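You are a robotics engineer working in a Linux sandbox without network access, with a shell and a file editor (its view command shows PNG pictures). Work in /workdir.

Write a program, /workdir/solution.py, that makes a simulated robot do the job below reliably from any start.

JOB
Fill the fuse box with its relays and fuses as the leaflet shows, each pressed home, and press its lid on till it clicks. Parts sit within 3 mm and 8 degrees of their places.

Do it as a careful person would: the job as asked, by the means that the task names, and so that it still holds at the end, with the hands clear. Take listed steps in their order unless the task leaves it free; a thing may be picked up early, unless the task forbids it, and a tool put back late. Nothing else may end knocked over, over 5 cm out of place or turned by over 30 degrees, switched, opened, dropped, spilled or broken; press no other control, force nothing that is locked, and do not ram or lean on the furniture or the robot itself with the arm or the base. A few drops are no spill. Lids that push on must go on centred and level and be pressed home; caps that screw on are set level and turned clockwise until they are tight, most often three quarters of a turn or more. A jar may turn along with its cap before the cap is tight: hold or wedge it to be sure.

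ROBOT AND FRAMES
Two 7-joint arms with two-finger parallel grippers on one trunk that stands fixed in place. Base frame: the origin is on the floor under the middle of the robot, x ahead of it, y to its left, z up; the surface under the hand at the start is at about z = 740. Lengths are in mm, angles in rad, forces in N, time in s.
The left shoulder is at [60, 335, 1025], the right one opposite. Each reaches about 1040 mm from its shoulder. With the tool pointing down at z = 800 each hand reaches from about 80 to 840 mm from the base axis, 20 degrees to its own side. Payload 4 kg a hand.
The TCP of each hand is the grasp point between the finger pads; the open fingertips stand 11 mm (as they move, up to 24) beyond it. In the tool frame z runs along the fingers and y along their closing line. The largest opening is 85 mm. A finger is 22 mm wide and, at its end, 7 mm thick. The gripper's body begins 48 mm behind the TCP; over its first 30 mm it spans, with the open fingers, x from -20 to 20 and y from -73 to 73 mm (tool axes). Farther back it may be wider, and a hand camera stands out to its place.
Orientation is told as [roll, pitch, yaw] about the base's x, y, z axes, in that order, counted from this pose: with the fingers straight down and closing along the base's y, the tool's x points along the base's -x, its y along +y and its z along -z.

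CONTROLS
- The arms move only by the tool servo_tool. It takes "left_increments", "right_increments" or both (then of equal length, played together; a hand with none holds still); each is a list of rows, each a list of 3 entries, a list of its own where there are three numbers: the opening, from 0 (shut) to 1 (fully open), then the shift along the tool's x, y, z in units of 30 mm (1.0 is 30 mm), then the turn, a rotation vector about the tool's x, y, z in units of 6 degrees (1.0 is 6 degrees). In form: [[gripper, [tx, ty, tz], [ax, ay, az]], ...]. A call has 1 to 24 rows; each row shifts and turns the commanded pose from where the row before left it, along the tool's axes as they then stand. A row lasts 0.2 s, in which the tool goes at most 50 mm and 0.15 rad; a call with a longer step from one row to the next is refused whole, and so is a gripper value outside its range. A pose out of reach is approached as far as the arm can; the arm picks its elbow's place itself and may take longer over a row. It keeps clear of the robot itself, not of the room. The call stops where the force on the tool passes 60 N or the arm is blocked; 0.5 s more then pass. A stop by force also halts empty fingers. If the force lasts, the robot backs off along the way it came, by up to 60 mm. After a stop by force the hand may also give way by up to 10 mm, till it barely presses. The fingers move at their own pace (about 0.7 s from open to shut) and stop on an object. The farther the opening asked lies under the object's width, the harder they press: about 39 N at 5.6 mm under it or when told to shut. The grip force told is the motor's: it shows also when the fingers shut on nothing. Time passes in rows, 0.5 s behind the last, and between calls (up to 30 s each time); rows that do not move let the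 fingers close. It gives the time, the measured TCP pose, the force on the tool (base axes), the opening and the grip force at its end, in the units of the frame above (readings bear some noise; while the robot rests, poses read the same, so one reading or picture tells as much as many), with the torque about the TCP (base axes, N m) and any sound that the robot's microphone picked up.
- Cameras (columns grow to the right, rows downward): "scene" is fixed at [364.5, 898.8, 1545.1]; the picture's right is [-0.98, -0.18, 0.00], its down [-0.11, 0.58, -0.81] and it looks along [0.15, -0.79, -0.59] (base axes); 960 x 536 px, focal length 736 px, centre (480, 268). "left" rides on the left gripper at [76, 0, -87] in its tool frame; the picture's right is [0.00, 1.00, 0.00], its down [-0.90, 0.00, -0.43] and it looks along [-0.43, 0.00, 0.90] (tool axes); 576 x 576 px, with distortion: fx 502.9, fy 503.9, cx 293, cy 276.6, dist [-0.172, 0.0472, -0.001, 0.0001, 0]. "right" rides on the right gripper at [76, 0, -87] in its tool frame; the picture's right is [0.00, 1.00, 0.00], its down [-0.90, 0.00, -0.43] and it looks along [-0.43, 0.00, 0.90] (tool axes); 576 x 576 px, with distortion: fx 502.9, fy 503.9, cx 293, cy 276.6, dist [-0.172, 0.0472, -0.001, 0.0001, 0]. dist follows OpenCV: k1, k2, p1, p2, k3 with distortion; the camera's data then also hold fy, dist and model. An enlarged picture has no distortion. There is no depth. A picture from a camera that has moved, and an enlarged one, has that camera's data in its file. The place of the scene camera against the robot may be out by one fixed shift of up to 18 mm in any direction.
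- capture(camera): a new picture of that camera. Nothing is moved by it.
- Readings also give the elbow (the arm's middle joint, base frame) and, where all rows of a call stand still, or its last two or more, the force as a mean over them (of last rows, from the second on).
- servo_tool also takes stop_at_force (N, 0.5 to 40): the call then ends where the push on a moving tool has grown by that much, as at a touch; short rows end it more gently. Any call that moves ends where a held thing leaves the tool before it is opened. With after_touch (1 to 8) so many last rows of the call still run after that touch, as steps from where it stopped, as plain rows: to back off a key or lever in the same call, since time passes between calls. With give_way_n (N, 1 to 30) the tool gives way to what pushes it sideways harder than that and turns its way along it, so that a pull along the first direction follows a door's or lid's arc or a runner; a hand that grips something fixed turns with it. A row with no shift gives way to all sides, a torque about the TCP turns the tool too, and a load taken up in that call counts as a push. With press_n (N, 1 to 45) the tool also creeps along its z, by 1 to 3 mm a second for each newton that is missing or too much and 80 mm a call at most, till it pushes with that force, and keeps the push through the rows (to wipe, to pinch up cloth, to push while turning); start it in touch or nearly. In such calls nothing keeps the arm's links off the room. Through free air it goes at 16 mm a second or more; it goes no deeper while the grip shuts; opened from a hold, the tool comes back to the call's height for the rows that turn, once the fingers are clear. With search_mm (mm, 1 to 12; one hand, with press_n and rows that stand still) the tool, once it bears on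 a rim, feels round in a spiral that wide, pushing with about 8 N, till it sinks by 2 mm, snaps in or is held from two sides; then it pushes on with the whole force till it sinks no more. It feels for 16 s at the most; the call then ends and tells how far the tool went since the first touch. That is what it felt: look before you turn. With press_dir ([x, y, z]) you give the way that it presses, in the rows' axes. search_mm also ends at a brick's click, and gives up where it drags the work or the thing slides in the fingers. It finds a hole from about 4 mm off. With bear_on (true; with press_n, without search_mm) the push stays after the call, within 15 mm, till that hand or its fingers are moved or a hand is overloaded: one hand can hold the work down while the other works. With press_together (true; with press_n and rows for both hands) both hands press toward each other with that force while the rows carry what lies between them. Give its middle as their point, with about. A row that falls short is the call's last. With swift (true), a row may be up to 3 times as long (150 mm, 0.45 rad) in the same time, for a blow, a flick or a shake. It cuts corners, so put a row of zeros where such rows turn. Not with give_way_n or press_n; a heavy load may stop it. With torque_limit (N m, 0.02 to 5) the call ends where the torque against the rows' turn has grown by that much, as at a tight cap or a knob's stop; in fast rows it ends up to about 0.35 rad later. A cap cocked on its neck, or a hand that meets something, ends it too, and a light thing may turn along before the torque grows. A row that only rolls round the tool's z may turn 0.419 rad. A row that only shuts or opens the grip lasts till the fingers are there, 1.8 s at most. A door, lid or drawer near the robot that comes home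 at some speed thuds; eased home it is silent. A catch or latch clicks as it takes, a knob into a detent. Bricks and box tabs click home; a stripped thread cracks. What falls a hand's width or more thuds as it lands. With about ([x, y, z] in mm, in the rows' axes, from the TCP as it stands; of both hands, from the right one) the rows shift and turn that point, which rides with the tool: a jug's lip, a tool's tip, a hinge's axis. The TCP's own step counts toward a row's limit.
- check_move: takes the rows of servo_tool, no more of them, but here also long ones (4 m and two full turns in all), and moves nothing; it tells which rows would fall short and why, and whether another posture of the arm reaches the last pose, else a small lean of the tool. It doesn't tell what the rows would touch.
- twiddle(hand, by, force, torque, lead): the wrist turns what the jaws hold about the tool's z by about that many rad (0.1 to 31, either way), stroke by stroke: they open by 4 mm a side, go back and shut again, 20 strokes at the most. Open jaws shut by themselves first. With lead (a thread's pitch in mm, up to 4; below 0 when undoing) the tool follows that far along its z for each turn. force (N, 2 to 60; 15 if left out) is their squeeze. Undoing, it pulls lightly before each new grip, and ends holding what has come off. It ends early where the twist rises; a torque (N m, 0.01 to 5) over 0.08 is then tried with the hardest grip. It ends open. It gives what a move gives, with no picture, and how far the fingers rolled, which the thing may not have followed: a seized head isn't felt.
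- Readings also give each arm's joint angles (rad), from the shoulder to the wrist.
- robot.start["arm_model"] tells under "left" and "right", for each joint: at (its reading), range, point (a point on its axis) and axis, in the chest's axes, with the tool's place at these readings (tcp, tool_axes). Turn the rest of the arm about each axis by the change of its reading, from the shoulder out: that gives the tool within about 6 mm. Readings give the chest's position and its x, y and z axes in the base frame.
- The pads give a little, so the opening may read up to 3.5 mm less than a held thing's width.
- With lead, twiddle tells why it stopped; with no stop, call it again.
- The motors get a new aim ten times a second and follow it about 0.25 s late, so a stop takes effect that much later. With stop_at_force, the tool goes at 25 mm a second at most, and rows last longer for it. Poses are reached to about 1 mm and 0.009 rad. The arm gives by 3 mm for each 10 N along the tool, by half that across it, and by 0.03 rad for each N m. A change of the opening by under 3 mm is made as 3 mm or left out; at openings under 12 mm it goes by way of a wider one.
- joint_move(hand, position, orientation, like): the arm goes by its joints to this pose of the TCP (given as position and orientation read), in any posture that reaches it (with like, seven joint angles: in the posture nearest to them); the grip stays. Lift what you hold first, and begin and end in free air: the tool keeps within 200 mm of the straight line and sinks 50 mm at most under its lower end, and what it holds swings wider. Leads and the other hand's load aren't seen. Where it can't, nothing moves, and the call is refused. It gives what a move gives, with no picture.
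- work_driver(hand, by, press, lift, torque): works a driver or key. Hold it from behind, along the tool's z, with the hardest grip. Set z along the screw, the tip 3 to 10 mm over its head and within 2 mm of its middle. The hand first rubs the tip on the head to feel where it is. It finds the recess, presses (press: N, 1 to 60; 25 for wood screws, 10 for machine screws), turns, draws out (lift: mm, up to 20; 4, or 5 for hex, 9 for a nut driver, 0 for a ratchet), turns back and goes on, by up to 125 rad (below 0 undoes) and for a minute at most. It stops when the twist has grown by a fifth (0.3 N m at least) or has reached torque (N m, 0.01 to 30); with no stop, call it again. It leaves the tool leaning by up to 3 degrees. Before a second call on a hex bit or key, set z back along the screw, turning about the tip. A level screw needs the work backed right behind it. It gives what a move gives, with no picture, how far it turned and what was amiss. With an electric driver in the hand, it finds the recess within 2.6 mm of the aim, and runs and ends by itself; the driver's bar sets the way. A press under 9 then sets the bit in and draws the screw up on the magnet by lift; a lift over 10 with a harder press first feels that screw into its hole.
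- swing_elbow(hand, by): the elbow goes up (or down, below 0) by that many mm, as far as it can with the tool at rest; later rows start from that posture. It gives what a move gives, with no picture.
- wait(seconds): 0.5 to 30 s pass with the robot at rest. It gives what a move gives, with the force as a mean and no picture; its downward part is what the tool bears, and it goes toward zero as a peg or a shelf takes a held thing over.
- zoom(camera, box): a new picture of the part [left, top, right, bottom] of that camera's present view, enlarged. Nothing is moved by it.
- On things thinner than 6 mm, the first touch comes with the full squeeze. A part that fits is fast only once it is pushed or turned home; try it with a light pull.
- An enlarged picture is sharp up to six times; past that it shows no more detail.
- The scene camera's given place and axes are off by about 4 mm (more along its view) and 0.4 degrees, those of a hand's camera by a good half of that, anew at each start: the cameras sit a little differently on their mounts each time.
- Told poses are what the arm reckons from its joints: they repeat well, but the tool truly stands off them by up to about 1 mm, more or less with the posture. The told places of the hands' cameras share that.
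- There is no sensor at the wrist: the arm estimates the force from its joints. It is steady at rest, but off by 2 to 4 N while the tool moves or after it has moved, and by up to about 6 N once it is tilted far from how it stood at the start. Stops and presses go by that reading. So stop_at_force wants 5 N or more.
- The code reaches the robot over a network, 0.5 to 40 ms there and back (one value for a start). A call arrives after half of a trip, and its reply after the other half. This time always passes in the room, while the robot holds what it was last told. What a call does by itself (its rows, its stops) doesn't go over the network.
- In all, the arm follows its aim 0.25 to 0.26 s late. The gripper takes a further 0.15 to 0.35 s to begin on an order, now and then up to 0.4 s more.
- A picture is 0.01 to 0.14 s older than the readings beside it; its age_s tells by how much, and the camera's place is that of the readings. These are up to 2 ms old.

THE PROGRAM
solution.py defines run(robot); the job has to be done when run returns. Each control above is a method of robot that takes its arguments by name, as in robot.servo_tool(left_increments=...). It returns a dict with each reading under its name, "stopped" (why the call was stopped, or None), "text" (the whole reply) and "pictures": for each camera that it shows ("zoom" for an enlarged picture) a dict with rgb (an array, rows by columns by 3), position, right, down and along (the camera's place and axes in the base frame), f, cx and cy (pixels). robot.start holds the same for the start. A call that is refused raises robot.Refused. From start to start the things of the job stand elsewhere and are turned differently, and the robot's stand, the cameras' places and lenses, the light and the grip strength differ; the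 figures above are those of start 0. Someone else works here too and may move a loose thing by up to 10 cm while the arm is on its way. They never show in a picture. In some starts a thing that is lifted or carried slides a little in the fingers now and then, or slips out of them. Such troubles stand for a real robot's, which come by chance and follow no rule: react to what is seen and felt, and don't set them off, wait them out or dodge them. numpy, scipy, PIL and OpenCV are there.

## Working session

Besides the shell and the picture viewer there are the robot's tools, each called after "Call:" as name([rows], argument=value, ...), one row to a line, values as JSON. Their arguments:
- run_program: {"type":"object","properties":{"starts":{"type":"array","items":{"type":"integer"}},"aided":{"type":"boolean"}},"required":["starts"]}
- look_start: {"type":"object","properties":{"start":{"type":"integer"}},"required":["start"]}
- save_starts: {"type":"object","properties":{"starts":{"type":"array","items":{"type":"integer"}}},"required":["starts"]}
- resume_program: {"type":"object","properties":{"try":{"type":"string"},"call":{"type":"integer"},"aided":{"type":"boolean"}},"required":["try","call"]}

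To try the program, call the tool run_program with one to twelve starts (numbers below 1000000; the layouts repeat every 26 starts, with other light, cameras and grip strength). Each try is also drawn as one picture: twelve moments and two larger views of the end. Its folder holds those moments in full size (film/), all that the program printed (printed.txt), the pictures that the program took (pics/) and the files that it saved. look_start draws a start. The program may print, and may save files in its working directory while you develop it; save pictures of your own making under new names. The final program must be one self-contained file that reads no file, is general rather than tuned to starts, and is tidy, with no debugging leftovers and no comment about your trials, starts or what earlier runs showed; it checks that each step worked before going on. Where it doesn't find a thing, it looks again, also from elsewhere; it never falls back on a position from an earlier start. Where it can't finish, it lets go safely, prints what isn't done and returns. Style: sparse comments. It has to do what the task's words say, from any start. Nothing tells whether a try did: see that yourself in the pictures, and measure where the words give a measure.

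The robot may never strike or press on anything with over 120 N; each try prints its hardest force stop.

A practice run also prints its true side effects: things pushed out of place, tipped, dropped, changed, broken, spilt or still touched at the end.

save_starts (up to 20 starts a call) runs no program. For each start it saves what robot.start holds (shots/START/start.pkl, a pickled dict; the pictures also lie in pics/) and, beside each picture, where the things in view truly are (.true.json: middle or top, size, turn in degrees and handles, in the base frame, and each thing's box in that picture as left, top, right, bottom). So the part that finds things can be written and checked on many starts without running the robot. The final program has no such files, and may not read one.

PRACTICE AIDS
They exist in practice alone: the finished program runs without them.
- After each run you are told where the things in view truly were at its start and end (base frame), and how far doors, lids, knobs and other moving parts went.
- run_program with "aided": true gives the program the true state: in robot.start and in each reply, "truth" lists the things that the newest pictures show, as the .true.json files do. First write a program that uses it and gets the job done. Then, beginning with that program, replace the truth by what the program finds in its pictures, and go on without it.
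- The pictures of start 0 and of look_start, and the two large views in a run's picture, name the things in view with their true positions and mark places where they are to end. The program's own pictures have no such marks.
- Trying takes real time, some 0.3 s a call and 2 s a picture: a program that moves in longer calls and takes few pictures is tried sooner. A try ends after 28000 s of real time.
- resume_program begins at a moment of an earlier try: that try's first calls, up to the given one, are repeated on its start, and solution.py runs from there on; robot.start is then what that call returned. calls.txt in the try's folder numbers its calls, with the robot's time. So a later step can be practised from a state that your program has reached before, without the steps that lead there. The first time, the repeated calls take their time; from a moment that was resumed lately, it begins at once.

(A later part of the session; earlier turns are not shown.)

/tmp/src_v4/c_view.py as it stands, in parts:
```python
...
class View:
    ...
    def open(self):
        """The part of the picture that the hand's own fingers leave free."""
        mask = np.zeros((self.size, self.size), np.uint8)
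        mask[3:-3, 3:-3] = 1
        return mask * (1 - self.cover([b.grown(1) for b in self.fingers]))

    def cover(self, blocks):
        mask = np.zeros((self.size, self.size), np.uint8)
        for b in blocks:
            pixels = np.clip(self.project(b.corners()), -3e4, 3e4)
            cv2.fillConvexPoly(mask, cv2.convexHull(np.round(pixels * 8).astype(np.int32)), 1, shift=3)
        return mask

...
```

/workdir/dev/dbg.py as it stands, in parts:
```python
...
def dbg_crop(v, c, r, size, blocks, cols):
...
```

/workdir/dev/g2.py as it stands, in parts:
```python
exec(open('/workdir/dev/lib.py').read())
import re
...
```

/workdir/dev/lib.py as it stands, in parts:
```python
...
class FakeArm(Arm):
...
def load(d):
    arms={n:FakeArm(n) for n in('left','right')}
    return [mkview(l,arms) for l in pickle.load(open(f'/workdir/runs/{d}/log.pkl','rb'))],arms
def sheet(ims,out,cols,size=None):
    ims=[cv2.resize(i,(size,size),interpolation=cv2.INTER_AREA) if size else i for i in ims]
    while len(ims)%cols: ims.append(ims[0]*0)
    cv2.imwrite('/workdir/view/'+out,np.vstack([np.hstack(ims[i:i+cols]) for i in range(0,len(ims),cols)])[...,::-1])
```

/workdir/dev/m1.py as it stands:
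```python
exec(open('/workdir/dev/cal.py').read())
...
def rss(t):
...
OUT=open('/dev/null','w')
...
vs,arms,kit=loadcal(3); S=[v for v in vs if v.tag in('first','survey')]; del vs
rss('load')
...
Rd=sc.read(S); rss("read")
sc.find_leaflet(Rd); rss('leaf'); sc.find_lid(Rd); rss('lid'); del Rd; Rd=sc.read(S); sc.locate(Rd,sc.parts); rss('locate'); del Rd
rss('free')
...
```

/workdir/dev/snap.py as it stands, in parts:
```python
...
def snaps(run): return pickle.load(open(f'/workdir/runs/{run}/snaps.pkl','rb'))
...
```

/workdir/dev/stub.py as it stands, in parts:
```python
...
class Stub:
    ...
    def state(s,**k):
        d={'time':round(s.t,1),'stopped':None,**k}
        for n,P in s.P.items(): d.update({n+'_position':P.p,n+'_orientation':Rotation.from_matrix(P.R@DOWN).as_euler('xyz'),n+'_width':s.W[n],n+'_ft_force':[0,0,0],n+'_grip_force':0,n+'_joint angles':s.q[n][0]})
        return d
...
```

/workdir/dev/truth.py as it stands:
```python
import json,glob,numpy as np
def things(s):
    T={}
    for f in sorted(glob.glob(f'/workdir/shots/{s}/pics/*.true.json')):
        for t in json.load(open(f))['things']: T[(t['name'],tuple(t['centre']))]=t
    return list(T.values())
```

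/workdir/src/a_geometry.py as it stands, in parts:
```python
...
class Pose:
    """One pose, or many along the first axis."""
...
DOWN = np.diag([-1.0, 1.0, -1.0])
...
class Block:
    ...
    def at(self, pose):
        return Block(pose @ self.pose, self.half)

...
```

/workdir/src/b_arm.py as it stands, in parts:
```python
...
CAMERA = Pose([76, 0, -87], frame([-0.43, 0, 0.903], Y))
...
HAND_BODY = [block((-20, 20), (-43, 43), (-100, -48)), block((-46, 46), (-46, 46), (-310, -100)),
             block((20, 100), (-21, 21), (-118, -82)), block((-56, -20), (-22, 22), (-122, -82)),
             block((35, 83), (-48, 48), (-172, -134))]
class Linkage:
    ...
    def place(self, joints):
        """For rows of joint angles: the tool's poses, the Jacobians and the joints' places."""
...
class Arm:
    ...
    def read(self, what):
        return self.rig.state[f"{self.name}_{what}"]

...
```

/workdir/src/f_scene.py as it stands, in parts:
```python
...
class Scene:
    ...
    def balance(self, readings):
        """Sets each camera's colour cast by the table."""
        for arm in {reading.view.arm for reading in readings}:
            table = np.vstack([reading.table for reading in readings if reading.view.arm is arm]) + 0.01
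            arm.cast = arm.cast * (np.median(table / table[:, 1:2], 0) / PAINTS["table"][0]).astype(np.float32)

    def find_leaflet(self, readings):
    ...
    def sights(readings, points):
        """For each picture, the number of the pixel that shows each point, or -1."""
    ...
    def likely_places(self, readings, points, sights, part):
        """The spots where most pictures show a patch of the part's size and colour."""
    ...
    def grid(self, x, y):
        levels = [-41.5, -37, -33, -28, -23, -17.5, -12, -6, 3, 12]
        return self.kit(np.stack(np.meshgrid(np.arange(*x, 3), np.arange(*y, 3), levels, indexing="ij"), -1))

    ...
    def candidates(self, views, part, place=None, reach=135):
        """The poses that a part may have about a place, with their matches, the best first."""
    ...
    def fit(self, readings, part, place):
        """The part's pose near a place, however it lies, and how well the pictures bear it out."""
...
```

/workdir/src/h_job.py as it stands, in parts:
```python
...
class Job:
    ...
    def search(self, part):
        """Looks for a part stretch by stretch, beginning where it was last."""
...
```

View /workdir/runs/033_start28/stuck.jpg

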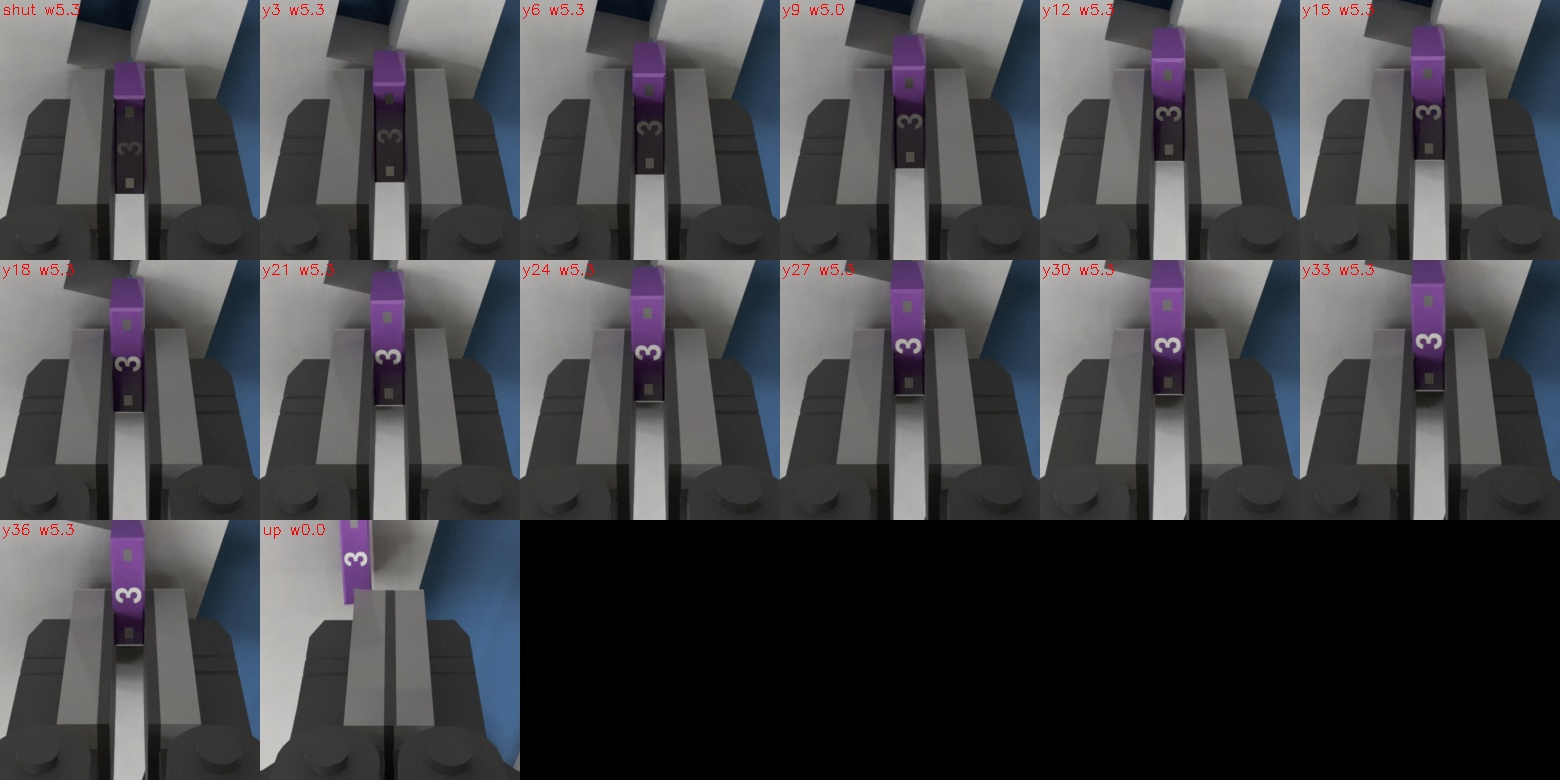

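```bash
cd /workdir; for d in runs/027_*; do python - "$d" <<'E'
import sys,re,numpy as np
d=sys.argv[1]; t=open(d+'/debug.txt').read()
r=[]
for l in t.splitlines():
    if l.startswith('   box'):
        v=[float(x) for x in re.findall(r'-?\d+\.?\d*(?:e-?\d+)?',l)]; r.append(v)
r=np.array(r); 
print(d[-7:],len(r),'max|xy|',np.abs(r[:,:2]).max(0).round(1),'last',r[-1,:3].round(1),'yaw',np.abs(r[:,5]).max().round(1),'share min/med',r[:,6].min(),np.median(r[:,6]), 'lost' , t.count('no longer'), 'trouble', t.count('TROUBLE'), re.search(r'END (\S+)',t).group(1))
E
done; grep -h "no longer\|not in sight" runs/02[4-7]_*/debug.txt | sort | head -40
```

```text
start28 15 max|xy| [2.  3.2] last [-2.   3.2 -0. ] yaw 5.6 share min/med 0.26 0.44 lost 0 trouble 25 2211.4
start29 16 max|xy| [0.8 1.2] last [-0.3 -0.7 -0.2] yaw 6.2 share min/med 0.27 0.5 lost 0 trouble 1 1536.7
start30 16 max|xy| [0.7 0.5] last [-0.2 -0.1  0.5] yaw 4.0 share min/med 0.27 0.515 lost 0 trouble 7 2054.8
start31 16 max|xy| [1.3 0.8] last [0.9 0.8 0.1] yaw 1.1 share min/med 0.07 0.48 lost 2 trouble 6 1868.8
start32 16 max|xy| [1.  0.6] last [ 0.7  0.6 -0.2] yaw 1.6 share min/med 0.26 0.49 lost 0 trouble 5 2101.8
start34 16 max|xy| [0.9 1.5] last [ 0.4 -0.8  0.2] yaw 2.5 share min/med 0.27 0.45999999999999996 lost 0 trouble 3 1996.0
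start36 16 max|xy| [1.1 1.2] last [-0.3  0.6 -0.6] yaw 2.2 share min/med 0.26 0.48 lost 0 trouble 0 1661.6
start37 16 max|xy| [0.6 0.8] last [0.6 0.3 0.3] yaw 1.3 share min/med 0.35 0.51 lost 0 trouble 0 1527.3
start38 16 max|xy| [0.8 1.4] last [0.  0.5 0.6] yaw 2.6 share min/med 0.23 0.495 lost 1 trouble 1 2089.9
start39 16 max|xy| [0.9 1.1] last [ 0.3  1.  -0.1] yaw 2.0 share min/med 0.26 0.46499999999999997 lost 2 trouble 2 1673.4
start40 17 max|xy| [1.5 0.6] last [-0.  -0.2  0.4] yaw 4.7 share min/med 0.25 0.48 lost 0 trouble 2 1862.2
start45 16 max|xy| [1.1 1.2] last [-0.1  0.5 -0.1] yaw 2.4 share min/med 0.25 0.44 lost 0 trouble 4 1974.7
  TROUBLE the black cube relay is no longer where it was 296.8 
  TROUBLE the black cube relay is no longer where it was 440.8 
  TROUBLE the dark green cube relay is no longer where it was 182.8 
  TROUBLE the orange large fuse is no longer where it was 724.0 
  TROUBLE the red small fuse is no longer where it was 1116.7 
```

```bash
cd /workdir; grep -n -B8 -A8 "box.* 0.07$" runs/027_start31/debug.txt | cut -c1-200; grep -h "   box" runs/02[4-7]_*/debug.txt | awk '{print $NF}' | sort -n | head -12 | tr '\n' ' '; for s in 31 38 39; do grep -n -A7 -B3 "no longer" runs/027_start$s/debug.txt | cut -c1-170; echo; done | head -70
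```

```text
90-   search 3.3 [0.2, -0.5, 1.9] [-0.15  1.99  0.04]  it sank and bears again, or is held from False 649.2
91-   push -0.6 [-0.44  1.19  0.11] [0.5, -0.1, 2.0] True
92-brown slim relay [654.39  15.41 777.68] t 655.5
93-      free 0.88 flat 0.56 [0.   0.16] askew 0.0 dz 5.1
94-   #18 study shift [ 0.77  0.35 -0.63] turn [-0.19 -0.    1.21] flip 0 match 0.88 lead 0.037
95-  pick right 0.2  w 15.0 bite 19.2 spare 5.5 tilt 0.0
96-   grasp off [ 0.24 -0.46  0.36] [0.33 0.34 0.22] [0.33 0.34 0.22] F [-0.7, 0.7, -0.3] [-0.7, 0.2, 0.0] width 15.2 of 15.0 asked 0 grip 33.8 False
97-  costs [   6.     0.  1002.4] doubt 0
98:   box [ 0.78  0.35 -0.05] [-0.41  0.58 -1.01] 0.07
99-   over [ -0.8   -0.39 -14.59] [5.42 2.48 1.04] tilt 0.0 bite 19.6 grip 33.7
100-   touch 5.3 of 11.0 [0.3, 0.3, -1.0] False
101-   push -0.9 [ 0.56 -0.4  -0.  ] [0.8, 0.0, -0.3] True
102-orange large fuse [430.45  74.52 744.89] t 707.9
103-      free 0.51 flat 0.49 [0. 0.] askew 2.0 dz -0.1
104-   #19 study shift [ 0.    0.83 -0.26] turn [-0.17 -0.44  0.19] flip 0 match 0.49 lead 0.100
105-    candidates [([430.0, 75.0, 745.0], 0.57), (None, 0.0), (None, 0.0), (None, 0.0), ([462.0, 72.0, 806.0], -0.22)]
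106-      free 0.51 flat 0.5 [0. 0.] askew 1.0 dz -0.3
0.07 0.1 0.23 0.25 0.25 0.26 0.26 0.26 0.26 0.27 0.27 0.27 55-      free 0.21 flat -0.09 [0.02 0.  ] askew 17.0 dz 2.9
56-   #10 study shift [ 0.81 -0.25 -0.32] turn [ 0.48  0.75 -0.18] flip 0 match 0.21 lead 0.000
57-    candidates [([769.0, -133.0, 797.0], -0.25), ([749.0, -185.0, 733.0], -0.71), ([749.0, -173.0, 733.0], -0.71), ([749.0, -182.0, 733.0], -0.73), ([749.0, -169.0, 73
58:  TROUBLE the black cube relay is no longer where it was 440.8 
59-    candidates [([789.0, -95.0, 754.0], 0.7), ([693.0, -228.0, 797.0], 0.0), ([900.0, -149.0, 794.0], -0.07), ([897.0, -201.0, 788.0], -0.1), ([656.0, -257.0, 798.0], 
60-      free 0.83 flat 0.83 [0. 0.] askew 0.0 dz 0.1
61-   #11 study shift [-0.16 -0.28  0.33] turn [-1.61 -0.38 -0.56] flip 0 match 0.83 lead 0.023
62-      free 0.79 flat 0.78 [0. 0.] askew 0.0 dz -0.0
63-   #12 study shift [ 0.58 -0.12  0.05] turn [-0.   0.  -0.7] flip 0 match 0.78 lead 0.040
64-  pick left 2.7  w 28.0 bite 7.0 spare 5.5 tilt 45.0
65-   grasp off [ 0.2  -0.2   0.71] [-0.06  0.11 -0.79] [-0.01  0.21 -0.89] F [-1.6, 0.1, 1.2] [-1.7, 0.1, 1.4] width 28.0 of 28.0 asked 0 grip 33.9 False
--
105-    candidates [([430.0, 75.0, 745.0], 0.57), (None, 0.0), (None, 0.0), (None, 0.0), ([462.0, 72.0, 806.0], -0.22)]
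106-      free 0.51 flat 0.5 [0. 0.] askew 1.0 dz -0.3
107-   #20 restudy shift [-0.01  0.81 -0.29] turn [-0.17 -0.44  0.15] flip 0 match 0.50 lead 0.100
108:  TROUBLE the orange large fuse is no longer where it was 724.0 
109-    candidates [([430.0, 75.0, 744.0], 0.67), ([555.0, -51.0, 738.0], -0.52), ([552.0, -54.0, 736.0], -0.64), ([554.0, -67.0, 736.0], -0.77), ([556.0, -52.0, 740.0], 
110-      free 0.72 flat 0.72 [0. 0.] askew 0.0 dz -0.0
111-   #21 study shift [ 0.36 -0.55  0.23] turn [-0.01  0.24  0.48] flip 179 match 0.72 lead 0.100
112-      free 0.58 flat 0.55 [0. 0.] askew 2.0 dz -0.1
113-   #22 study shift [0.18 0.84 0.01] turn [-0.    0.   -0.15] flip 179 match 0.55 lead 0.100
114-  pick left 1.4  w 29.0 bite 8.1 spare 5.5 tilt 0.0
115-   grasp off [-0.26  0.1   0.53] [ 0.05 -0.2  -0.11] [ 0.55 -0.38 -0.41] F [0.2, 0.2, 0.1] [-0.1, 0.4, 0.7] width 29.2 of 29.0 asked 0 grip 33.9 False

38-      free -0.59 flat -0.61 [0.02 0.  ] askew 41.0 dz 9.9
39-   #6 study shift [ -1.52   3.95 -11.69] turn [ 11.14  47.23 -25.44] flip 119 match -0.61 lead 0.000
40-    candidates []
41:  TROUBLE the black cube relay is no longer where it was 296.8 
42-    candidates [([201.0, -231.0, 765.0], 0.18), ([204.0, -288.0, 796.0], 0.09), ([202.0, -168.0, 796.0], 0.08), ([204.0, -272.0, 775.0], 0.07), (None, 0.0)]
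43-   travel stopped left None [ 189.32 -251.66  825.66] [ 191.6 -246.3  825.8] [696.26  15.73  93.79  -2.56] [1.269, 1.098, -0.473, 0.874, 0.564, 1.51, -2.714]
44-   travel stopped left None [ 189.32 -251.66  825.66] [ 191.9 -246.3  825.7] [696.26  15.73  93.79  -2.56] [1.269, 1.098, -0.473, 0.874, 0.564, 1.51, -2.714]
45-   change posture left 0.0 [ 191.9 -246.3  825.7] [ 189.32 -251.66  825.66] [  73.   63.  -27.   50.   32.   87. -156.] [696.26  15.73  93.79  -2.56]
46-     now 0.0 [ 413.  -174.3  970.3] [  60.   59.  -17.   29.   33.  106. -125.]
47-   travel stopped left None [ 189.32 -251.66  825.66] [ 212.8 -198.9  891.8] [696.26  15.73  93.79  -2.56] [1.3, 0.958, -0.302, 0.939, 0.45, 1.613, -2.625]
48-    candidates [([230.0, -127.0, 806.0], 0.35), ([211.0, -290.0, 795.0], 0.08), ([211.0, -335.0, 795.0], 0.05), ([211.0, -195.0, 795.0], -0.01)]

20-    candidates [([744.0, 260.0, 767.0], 0.31), ([732.0, 183.0, 742.0], -0.17), ([732.0, 189.0, 738.0], -0.23), ([730.0, 194.0, 740.0], -0.26), ([731.0, 184.0, 739.0], 
21-      free 0.4 flat 0.33 [0.02 0.  ] askew 25.0 dz 7.5
22-   #3 restudy shift [-27.49  50.21  -3.97] turn [ 12.82 -14.82  26.22] flip 180 match 0.33 lead 0.010
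23:  TROUBLE the dark green cube relay is no longer where it was 182.8 
24-    candidates [([758.0, 277.0, 753.0], 0.6), ([645.0, 86.0, 741.0], -0.34), ([644.0, 84.0, 751.0], -0.34), ([643.0, 90.0, 750.0], -0.34), ([646.0, 86.0, 750.0], -0.35
25-      free 0.92 flat 0.89 [0. 0.] askew 0.0 dz -0.4
26-   #4 study shift [-0.09 -0.04  0.15] turn [-0.51  0.19 -0.14] flip 0 match 0.89 lead 0.023
27-      free 0.64 flat 0.6 [0. 0.] askew 0.0 dz -0.5
28-   #5 study shift [-0.   -0.27  0.14] turn [0.   0.   0.92] flip 0 match 0.60 lead 0.037
29-  pick left 1.4  w 28.0 bite 10.3 spare 5.5 tilt 15.0
30-   grasp off [ 0.35 -0.42  0.56] [-0.13  0.53 -0.51] [-0.06  0.53 -0.8 ] F [-0.5, -2.0, 2.8] [-0.6, -1.9, 3.1] width 28.1 of 28.0 asked 0 grip 24.2 False
--
186-    candidates [([504.0, 205.0, 742.0], 0.58), (None, 0.0), (None, 0.0), (None, 0.0), ([497.0, 184.0, 781.0], -0.0)]
187-      free 0.52 flat 0.43 [0. 0.] askew 1.0 dz 0.6
188-   #34 restudy shift [-0.85  1.37 -0.12] turn [ 0.23 -0.22  0.2 ] flip 179 match 0.44 lead 0.100
189:  TROUBLE the red small fuse is no longer where it was 1116.7 
190-    candidates [([505.0, 204.0, 742.0], 0.64), (None, 0.0), (None, 0.0), (None, 0.0), (None, 0.0)]
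191-      free 0.79 flat 0.72 [0. 0.] askew 0.0 dz -0.9
192-   #35 study shift [-0.19  1.25  0.23] turn [-1.11  0.6  -0.7 ] flip 179 match 0.72 lead 0.100
193-      free 0.67 flat 0.57 [0. 0.] askew 0.0 dz -0.7
194-   #36 study shift [-0.11 -1.93 -0.14] turn [ 0.    0.   -0.38] flip 0 match 0.57 lead 0.100
195-  pick left 3.3  w 19.1 bite 3.1 spare 5.5 tilt 0.0
196-   grasp off [-0.13 -0.52 -0.01] [-0.23  0.46 -0.51] [-0.32  0.49 -0.41] F [0.1, -1.3, 1.8] [0.0, -1.5, 1.6] width 19.1 of 19.1 asked 17.0 grip 17.8 False
```

```bash
cd /workdir; sed -n 1,3p runs/027_start38/debug.txt | cut -c1-900; sed -n 36,38p runs/027_start38/debug.txt | cut -c1-200;  sed -n 49,85p runs/027_start38/debug.txt | cut -c1-170 | grep -v "free\|travel st"; python - <<'E'
import json,glob
f=glob.glob('/workdir/shots/12/pics/*scene*.true.json')
t=json.load(open(f[0])); t=t if isinstance(t,list) else t.get('things',t)
for x in t:
    if 'cube' in x['name'] or 'lid' in x['name'] or 'box' in x['name']: print(x['name'],x.get('middle'),x.get('turn'))
E
```

```text
box 0.7207901477813721 [ 597. -140.  784.]
   change posture left 5.6 [ 584.6  109.8 1002.9] [530.97 -71.88 921.24] [167. -54.  94.  77.  64.  89. 116.] [532.85  42.45  42.71   2.36]
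     now 0.0 [520.1 -71.3 969.4] [  8.  49. -72.  85.  67.  66. 122.]
   push -0.9 [-0.21  0.4  -0.  ] [-3.2, -1.3, 6.4] True
black cube relay [ 329.99 -209.02  764.08] t 285.1
      free -0.59 flat -0.61 [0.02 0.  ] askew 41.0 dz 9.9
   #7 study shift [ -7.77  -2.08 -53.48] turn [ 0.3  -0.84  3.03] flip 120 match -0.37 lead 0.002
    candidates [([191.0, -101.0, 757.0], 0.33)]
   #8 restudy shift [-41.33  25.97 -51.21] turn [ 0.29 -0.84  1.35] flip 120 match 0.30 lead 0.007
    candidates [([201.0, -0.0, 765.0], 0.17), ([201.0, -152.0, 786.0], 0.15), ([204.0, 92.0, 789.0], 0.13), ([202.0, -123.0, 786.0], 0.12), ([205.0, 21.0, 773.0], -0.08)]
   #9 study shift [  1.91   5.21 -11.25] turn [0.19 0.1  2.6 ] flip 89 match 0.02 lead 0.001
    candidates [([176.0, -38.0, 757.0], 0.25)]
   #10 restudy shift [-24.27 -40.11 -10.97] turn [0.19 0.1  3.21] flip 90 match 0.25 lead 0.001
   change posture left 0.0 [169.9 -72.4 888. ] [ 163.77 -130.28  834.26] [ 53.  46. -71. 127.  86.  80.  80.] [371.64  80.89  33.41   2.15]
     now 0.0 [ 450.1 -130.6  970.1] [ 26.  34. -49. 105.  85.  45. 174.]
    candidates [([622.0, -408.0, 790.0], -0.17), ([520.0, -406.0, 790.0], -0.25), ([550.0, -397.0, 792.0], -0.28), ([582.0, -387.0, 791.0], -0.3), ([662.0, -404.0, 787.0]
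    candidates [([205.0, -419.0, 787.0], 0.19), ([206.0, -388.0, 787.0], 0.18), ([197.0, -580.0, 803.0], -0.01), ([205.0, -531.0, 787.0], -0.17)]
   #11 study shift [ -2.69   3.79 -32.8 ] turn [-0.01 -1.93 -0.45] flip 0 match 0.06 lead 0.007
    candidates [([165.0, -395.0, 782.0], 0.36), ([201.0, -386.0, 754.0], 0.23)]
   #12 restudy shift [-43.22  21.15 -32.54] turn [ 0.04 -1.93  2.22] flip 90 match 0.35 lead 0.001
   #13 study shift [ -4.63   2.16 -32.85] turn [-0.22 -3.22  1.93] flip 179 match 0.16 lead 0.000
    candidates [([166.0, -370.0, 792.0], 0.38), ([202.0, -363.0, 757.0], 0.35)]
   #14 restudy shift [-43.96  18.46 -32.77] turn [-0.24 -3.22  1.21] flip 180 match 0.24 lead 0.000
    candidates [([663.0, 78.0, 778.0], 0.71), ([616.0, -87.0, 798.0], -0.05), ([566.0, -155.0, 798.0], -0.07), ([561.0, -180.0, 797.0], -0.08), ([566.0, -127.0, 797.0], -
   #15 study shift [1.18 0.13 0.22] turn [-0.98  0.78 -0.8 ] flip 0 match 0.80 lead 0.038
   #16 study shift [-1.    0.47 -0.61] turn [ 0.61 -0.47  0.84] flip 0 match 0.75 lead 0.072
  pick right 0.7  w 28.0 bite 16.7 spare 5.5 tilt 15.0
   grasp off [-0.1  -0.3   0.82] [0.01 0.65 0.42] [-0.65  0.25 -1.26] F [-1.2, -0.4, -0.6] [-0.6, -0.7, 0.7] width 28.1 of 28.0 asked 0 grip 40.3 False
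  costs [6.  0.5 2.5] doubt 0
   box [ 0.09  0.75 -0.01] [0.2  0.35 0.62] 0.58
black cube relay None None
green cube relay None None
black cube relay None None
grey cube relay None None
```

```bash
cd /workdir; grep -m1 "^found" runs/027_start38/debug.txt | cut -c1-1000; ls dev; cat dev/p1.py | head -60; cat dev/lib.py 2>/dev/null | head -60
```

```text
found [('black cube relay', [731.0, 39.0, 758.0], 0.67), ('dark green cube relay', [749.0, 104.0, 753.0], 0.62), ('black cube relay', [330.0, -209.0, 764.0], 0.3), ('grey cube relay', [712.0, 244.0, 754.0], 0.45), ('blue slim relay', [711.0, -250.0, 757.0], 0.47), ('brown slim relay', [715.0, -61.0, 756.0], 0.56), ('orange large fuse', [461.0, 207.0, 744.0], 0.68), ('red large fuse', [604.0, 183.0, 775.0], 0.59), ('green large fuse', [444.0, 73.0, 744.0], 0.7), ('red small fuse', [550.0, -10.0, 751.0], 0.59), ('blue small fuse', [534.0, 230.0, 742.0], 0.45), ('yellow small fuse', [484.0, 56.0, 745.0], 0.68), ('white small fuse', [445.0, 161.0, 743.0], 0.56), ('red small fuse', [500.0, 162.0, 750.0], 0.47), ('purple small fuse', [623.0, 236.0, 743.0], 0.6), ('blue small fuse', [511.0, 91.0, 750.0], 0.38), ('black lid', [614.0, -434.0, 770.0], 0.8)]
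all.sh
ba0.py
base0.py
base1.py
brief.sh
c1.py
cal.py
dbg.py
e1.py
e10.py
e2.py
e3.py
e4.py
e5.py
e6.py
e7.py
e8.py
e9.py
ed.py
g1.py
g2.py
ins.sh
j1.py
k1.py
lib.py
m1.py
m2.py
main.py
mk.sh
obs0.pkl
own1.py
p1.py
q1.py
q2.py
q3.py
r1.py
r2.py
s1.py
sheet.py
snap.py
sol0.pkl
stub.py
t_res.py
t_stuck.py
t_sunk.py
truth.py
exec(open('/workdir/dev/cal.py').read())
import time
cv2.setNumThreads(1)
def truth_of(s,vs):
    T={}
    for t in things(s)+[v.tag[1] for v in vs if v.tag[0]=='part']:
        if not any(t['name']==u['name'] and np.linalg.norm(np.subtract(t['centre'],u['centre']))<6 for u in T.values()): T[(t['name'],tuple(t['centre']))]=t
    return list(T.values())
def tname(p): return (f"{p.kind.name.split()[0]} {p.colour} fuse" if 'fuse' in p.kind.name else f"{p.colour.split()[-1]} {p.kind.name}")
def report(s,sc,vs):
    T=truth_of(s,vs); errs=[]
    for p in sc.parts:
        if not p.pose: print('   MISSING',p,[(t['centre'],t['tilt']) for t in T if t['name']==tname(p)]); continue
        c=p.pose([0,0,-p.kind.pin_length/2]); ts=[t for t in T if t['name']==tname(p)]
        if not ts: print('   no truth',p,c); continue
        t=min(ts,key=lambda t:np.linalg.norm(c-t['centre'])); e=c-t['centre']; da=angle(p.pose.R[:,2],Z)-t['tilt']
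        errs.append([*e,da])
        if np.linalg.norm(e)>2.2 or abs(da)>8 or p.match<.3: print('   BAD',p,c,t['centre'],e,'tilt',t['tilt'],round(da),round(p.match,2))
    print(s,'err median',np.median(np.abs(errs),0),'minmatch',round(min(p.match for p in sc.parts),2),flush=True)
if __name__=='__main__':
  for s in map(int,sys.argv[1:]):
    OUT=open(f'/tmp/dbg{s}.txt','w')
    vs,arms,kit=loadcal(s); S=[v for v in vs if v.tag in('first','survey')]
    t=time.time(); sc=Scene(kit); sc.balance(sc.read(S[::3])); Rd=sc.read(S)
    lk=sc.find_leaflet(Rd); sc.find_lid(Rd); Rd=sc.read(S); sc.locate(Rd,sc.parts)
    print(s,'t',round(time.time()-t),'leaf',round(lk),(kit.inverse()@sc.leaflet).p.round(),'lid',sc.lid.pose and ((kit.inverse()@sc.lid.pose).p.round(),angle(sc.lid.pose.R[:,2],Z).round(),np.degrees(turn_of(sc.lid.pose.R)[2]).round(),round(float(sc.lid.match),2)))
    report(s,sc,vs); t=time.time(); leads=[]
    for p in sc.parts:
        if not p.pose: continue
        c=p.pose([0,0,-p.kind.pin_length/2])
        Zs=[v for v in vs if v.tag[0]=='part' and np.linalg.norm(c-v.tag[1]['centre'])<12]
        if len(Zs)>=2: p.pose,p.match,l=sc.refine(sc.read(Zs[-3:]),p,p.pose,partial(sc.unrest,p.kind),drops=(0,2,4)); leads.append(round(float(l),2))
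    print('  zoom'); report(s,sc,vs)
    pk=lambda P:P and (P.p,P.R)
    pickle.dump(dict(kit=pk(kit),leaflet=pk(sc.leaflet),lid=pk(sc.lid.pose),parts=[(pk(p.pose),p.match) for p in sc.parts],cast={n:a.cast for n,a in arms.items()}),open(f'/tmp/scene{s}.pkl','wb'))
import glob,sys,pickle,json
import numpy as np
np.set_printoptions(precision=2,suppress=True,linewidth=200)
for f in sorted(glob.glob('/workdir/src/*.py')): exec(compile(open(f).read(),f,'exec'))
sys.path.insert(0,'/workdir/dev')
from truth import things
class Rb: start=pickle.load(open('/workdir/shots/0/start.pkl','rb'))
exec(open('/workdir/dev/dbg.py').read())
def undist(p):
    K=np.array([[p['f'],0,p['cx']-.5],[0,p['fy'],p['cy']-.5],[0,0,1]]); K2=K.copy(); K2[1,1]=p['f']
    q=dict(p); q['rgb']=cv2.undistort(p['rgb'],K,np.array(p['dist']),None,K2); return q
class FakeArm(Arm):
    def __init__(s,name): s.name=name; s.side=1 if name=='left' else -1; s.shoulder=np.array([60.,335*s.side,1025]); s.mount_error=np.zeros(6); s.cast=np.ones(3,np.float32)
    pose=None; width=85
def mkview(l,arms):
    a=arms[l['arm']]; a.pose=Pose(*l['tool']); a.width=l['width']
    v=View(dict(rgb=l['rgb'],f=l['f'],cx=l['centre'][0]+.5,cy=l['centre'][1]+.5),a); v.tag=l['tag']
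    return v
def load(d):
    arms={n:FakeArm(n) for n in('left','right')}
    return [mkview(l,arms) for l in pickle.load(open(f'/workdir/runs/{d}/log.pkl','rb'))],arms
def sheet(ims,out,cols,size=None):
    ims=[cv2.resize(i,(size,size),interpolation=cv2.INTER_AREA) if size else i for i in ims]
    while len(ims)%cols: ims.append(ims[0]*0)
    cv2.imwrite('/workdir/view/'+out,np.vstack([np.hstack(ims[i:i+cols]) for i in range(0,len(ims),cols)])[...,::-1])
```

```bash
cd /workdir; cat dev/m1.py | head -50; ls runs/027_start38/pics | head -4; ls runs/027_start38/pics | wc -l; cat runs/027_start38/pics/$(ls runs/027_start38/pics | grep json | sed -n 5p) | head -c 700
```

```text
exec(open('/workdir/dev/cal.py').read())
import resource,time
def rss(t):
    print(t,'cur',cur,'peak',resource.getrusage(resource.RUSAGE_SELF).ru_maxrss//1000,round(time.process_time(),1))
OUT=open('/dev/null','w')
rss('import')
vs,arms,kit=loadcal(3); S=[v for v in vs if v.tag in('first','survey')]; del vs
rss('load')
calibrate(S,kit); rss('cal')
sc=Scene(kit); rss('scene')
palette(); rss('palette')
sc.balance(sc.read(S[::3])); rss('bal')
Rd=sc.read(S); rss("read")
sc.find_leaflet(Rd); rss('leaf'); sc.find_lid(Rd); rss('lid'); del Rd; Rd=sc.read(S); sc.locate(Rd,sc.parts); rss('locate'); del Rd
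rss('free')
for n in arms: arms[n].pose=Pose([400,0,900],DOWN)
for p in sc.parts[::3]:
    Planner(sc,(arms['left'],arms['right']),p).pick(); rss(str(p))
000_left.json
000_left.png
000_right.json
000_right.png
340
{"position": [536.7, -140.7, 949.5], "right": [-0.0004, 1.0, 0.0005], "down": [0.9026, 0.0001, 0.4305], "along": [0.4305, 0.0006, -0.9026], "f": 444.9, "cx": 293.5, "cy": 274.5, "age_s": 0.043}
```

```bash
cd /workdir; ls runs/027_start38/pics | sed -n 5,14p | tr '\n' ' '; cat > dev/rv.py <<'E'
exec(open('/workdir/dev/lib.py').read())
import re,os
cv2.setNumThreads(1)
def survey_views(d):
    calls=pickle.load(open(f'/workdir/runs/{d}/calls.pkl','rb')); arms={n:FakeArm(n) for n in('left','right')}; vs=[]
    for f in sorted(glob.glob(f'/workdir/runs/{d}/pics/*zoom*.png'),key=lambda f:int(os.path.basename(f).split('_')[0])):
        n=int(os.path.basename(f).split('_')[0]); j=json.load(open(f[:-3]+'json'))
        if j['f']>700: break
        prev=[c for c in calls if c['n']<n]
        if not prev: continue
        st=prev[-1]['st']
        a=min(arms.values(),key=lambda a:np.linalg.norm(np.subtract(st[a.name+'_position'],j['position'])))
        a.pose=Pose(st[a.name+'_position'],Rotation.from_euler('xyz',st[a.name+'_orientation']).as_matrix()@DOWN); a.width=st[a.name+'_width']
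        vs.append(View(dict(j,rgb=cv2.imread(f)[...,::-1].copy()),a)); vs[-1].off=np.linalg.norm(vs[-1].camera.p-j['position'])
    s=pickle.load(open(f'/workdir/runs/{d}/snaps.pkl','rb'))[0]
    for n,a in arms.items(): a.mount_error=s['arms'][n][0]
    for v in vs: v.place()
    return vs[1:],arms,Pose(*s['kit'])
E
cat > /tmp/a.py <<'E'
exec(open('/workdir/dev/rv.py').read())
vs,arms,kit=survey_views('027_start38'); print(len(vs),[round(v.off,1) for v in vs])
sc=Scene(kit); sc.balance(sc.read(vs[::3])); sc.find_leaflet(sc.read(vs))
for p,m in sc.candidates(vs,sc.lid): sc.lid.pose=p
R=sc.read(vs); pts=sc.grid((-290,240),(-440,480)); si=sc.sights(R,pts); part=sc.parts[0]
for pl in sc.likely_places(R,pts,si,part)[:12]:
    p,m=sc.fit(R,part,pl); print(pl,p and p.p,round(m,2))
for k in range(3): p,m=sc.fit(R,part,np.array([663,78,778.])); print(p.p,m)
sheet([dbg_crop(v,np.array([663,78,778.]),45,160,[],[]) for v in vs],'c.jpg',10)
E
python /tmp/a.py
```

```text
000_scene.json 000_scene.png 004_zoom.json 004_zoom.png 007_zoom.json 007_zoom.png 009_zoom.json 009_zoom.png 011_zoom.json 011_zoom.png 19 [234.0, 119.5, 175.7, 348.2, 271.6, 92.6, 228.3, 135.9, 309.0, 329.8, 190.3, 207.1, 259.5, 246.6, 158.0, 233.3, 386.6, 212.7, 241.9]
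[504.13   4.47 760.99] [498.55   8.6  761.76] 0.02
[714.09 133.53 742.48] [698.9  131.3  734.58] -0.5
[309.15 -64.59 796.  ] [304.85 -68.16 783.19] 0.01
[360.11  64.42 786.99] [357.84  73.22 797.26] 0.03
[ 516.28 -469.53  796.02] [ 514.66 -479.48  801.83] -0.24
[714.1  100.53 742.48] [705.2   97.95 733.22] -0.47
[609.06 220.5  742.48] [615.91 219.19 734.78] -0.24
[525.11  70.47 746.99] [515.93  62.59 739.09] -0.27
[495.1   94.46 742.49] [507.04  87.08 731.09] -0.11
[366.12  28.43 777.99] [360.28  26.3  763.67] -0.14
[348.07 196.42 746.98] [334.32 207.28 752.18] -0.02
[495.11  49.46 742.49] [507.28  53.15 731.2 ] -0.03
[657.91  84.33 779.99] -0.26010581330723104
[659.97  83.77 778.39] -0.258232341242908
[657.39  84.4  778.39] -0.26349525131790363
```

View /workdir/view/c.jpg

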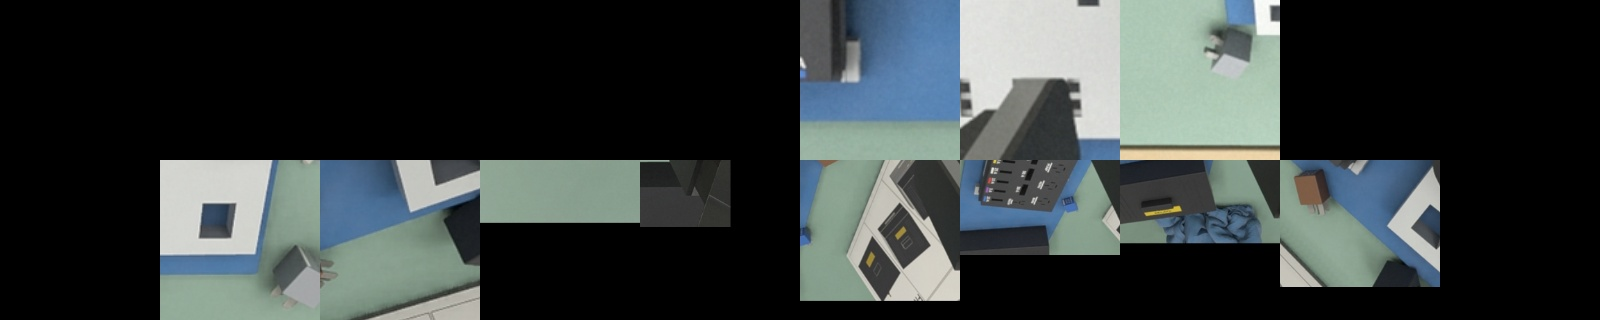

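```bash
cd /workdir; python - <<'E'
s=open('dev/rv.py').read()
a=s.index("        prev=[c for"); b=s.index("        a.pose=Pose(st")
s=s[:a]+"""        tp=lambda st,a:Pose(st[a.name+'_position'],Rotation.from_euler('xyz',st[a.name+'_orientation']).as_matrix()@DOWN)
        st,a=min(((c['st'],a) for c in calls if abs(c['n']-n)<5 for a in arms.values()),key=lambda q:np.linalg.norm((tp(*q)@CAMERA).p-j['position']))
"""+s[b:]
open('dev/rv.py','w').write(s)
E
python /tmp/a.py
```

```text
19 [0.9, 0.4, 0.6, 0.6, 0.6, 92.6, 168.9, 130.3, 161.1, 270.5, 90.6, 110.2, 98.3, 168.9, 149.5, 233.3, 354.3, 43.9, 81.9]
[441.13   4.45 742.49] [439.27  11.   754.17] -0.04
[ 585.29 -499.51  742.52] [ 587.48 -500.85  726.67] 0.11
[ 543.26 -403.52  751.02] [ 535.67 -398.44  761.5 ] 0.19
[441.12  28.45 771.99] [444.7   21.81 763.98] 0.0
[690.09 127.52 746.98] [674.9  128.06 740.47] -0.25
[342.1   88.42 760.99] None 0
[357.1  103.42 795.99] None 0
[327.08 160.41 755.98] [317.2  153.7  754.21] 0.26
[ 588.26 -400.51  787.02] [ 584.65 -404.07  772.14] 0.03
[ 582.25 -385.51  796.01] [ 584.39 -384.55  801.38] -0.13
[ 672.24 -364.48  796.01] [ 668.25 -361.8   800.09] -0.08
[ 609.26 -418.5   778.02] [ 602.62 -418.46  772.58] -0.06
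[661.01  74.41 778.11] -0.3573268700348092
[661.08  74.03 777.7 ] -0.3540372023164009
[662.61  73.06 778.99] -0.3532499996315667
```

View /workdir/view/c.jpg

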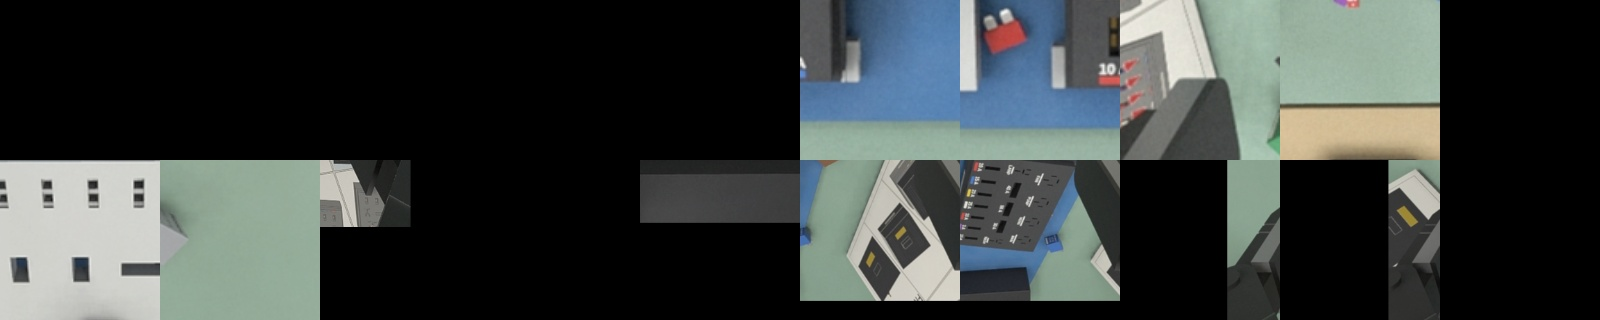

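```bash
cd /workdir; sed -i "s/if abs(c\['n'\]-n)<5 for/if c['n']<130 for/" dev/rv.py; python /tmp/a.py
```

```text
19 [0.9, 0.4, 0.6, 0.6, 0.6, 1.1, 1.1, 0.9, 0.6, 1.3, 0.9, 0.9, 1.3, 1.6, 1.3, 1.5, 1.7, 1.3, 1.3]
[729.12  37.54 760.99] [731.37  39.34 757.71] 0.67
[ 327.24 -355.59  756.01] None 0
[ 357.24 -349.58  787.01] [ 345.09 -352.76  788.82] 0.11
[ 333.19 -196.59  761.  ] [ 324.07 -195.2   764.59] 0.22
[ 357.19 -202.58  787.  ] None 0
[ 333.2  -217.59  761.01] None 0
[ 357.2  -223.58  787.01] [ 347.99 -220.38  791.22] -0.03
[ 312.23 -319.59  742.51] None 0
[660.11  67.52 771.99] [663.32  77.52 777.23] 0.59
[666.1   85.52 766.48] [663.42  77.6  777.23] 0.59
[708.06 235.53 750.97] [712.49 243.93 753.46] 0.17
[603.15 -67.5  786.99] [600.37 -72.65 796.74] -0.1
[663.36  77.45 777.41] 0.5789362764690944
[663.34  77.49 777.21] 0.5809051522221944
[663.32  77.43 777.41] 0.5796111427873721
```

View /workdir/view/c.jpg

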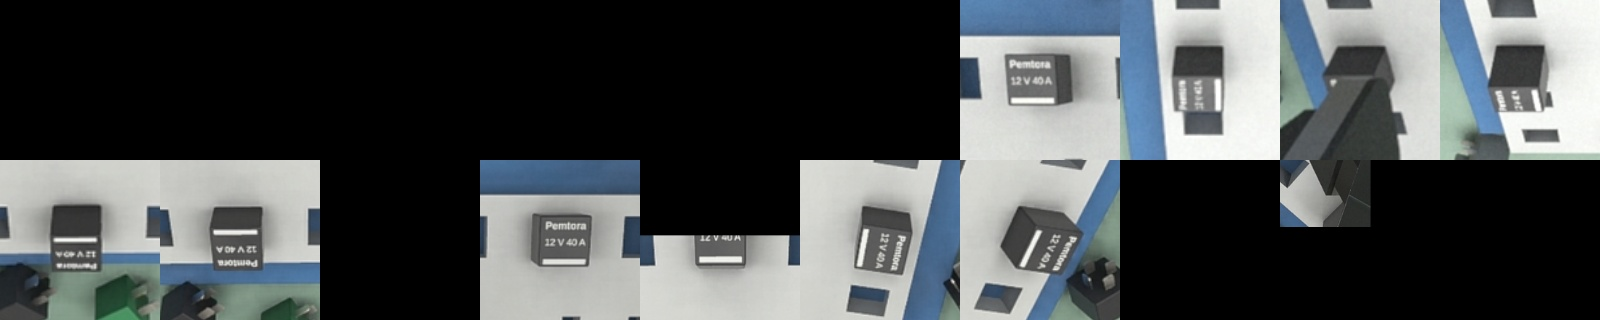

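```bash
cd /workdir; cat > /tmp/a.py <<'E'
exec(open('/workdir/dev/rv.py').read())
vs,arms,kit=survey_views('027_start38')
ims=[dbg_crop(v,np.array([340,-260,750.]),150,260,[],[]) for v in vs]; ims=[i for i in ims if (i.sum(-1)>0).mean()>.2]
sc=cv2.imread('/workdir/runs/027_start38/pics/000_scene.png')[...,::-1]
sheet(ims[:5]+[cv2.resize(sc[20:420,280:680],(260,260))],'c.jpg',6)
E
python /tmp/a.py
```

```text
(no output)
```

View /workdir/view/c.jpg

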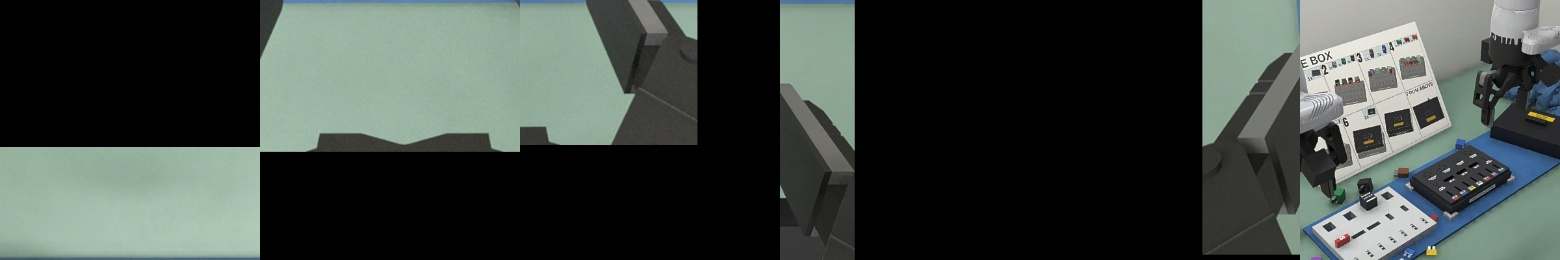

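```bash
cd /workdir; cp -r src /tmp/src_v5; cat > /tmp/a.py <<'E'
exec(open('/workdir/dev/rv.py').read())
vs,arms,kit=survey_views('027_start38')
ims=[]
for v in (vs[1],vs[11]):
    im=((v.rgb/255)**.6*255).astype(np.uint8)
    for m,c in ((v.open,(255,0,255)),(v.cover([HAND_BODY[0].at(v.tool)]),(255,255,0))):
        cv2.drawContours(im,cv2.findContours(m,cv2.RETR_LIST,cv2.CHAIN_APPROX_NONE)[0],-1,c,1)
    ims.append(im[200:])
sheet(ims,'c.jpg',2)
E
python /tmp/a.py
```

```text
(no output)
```

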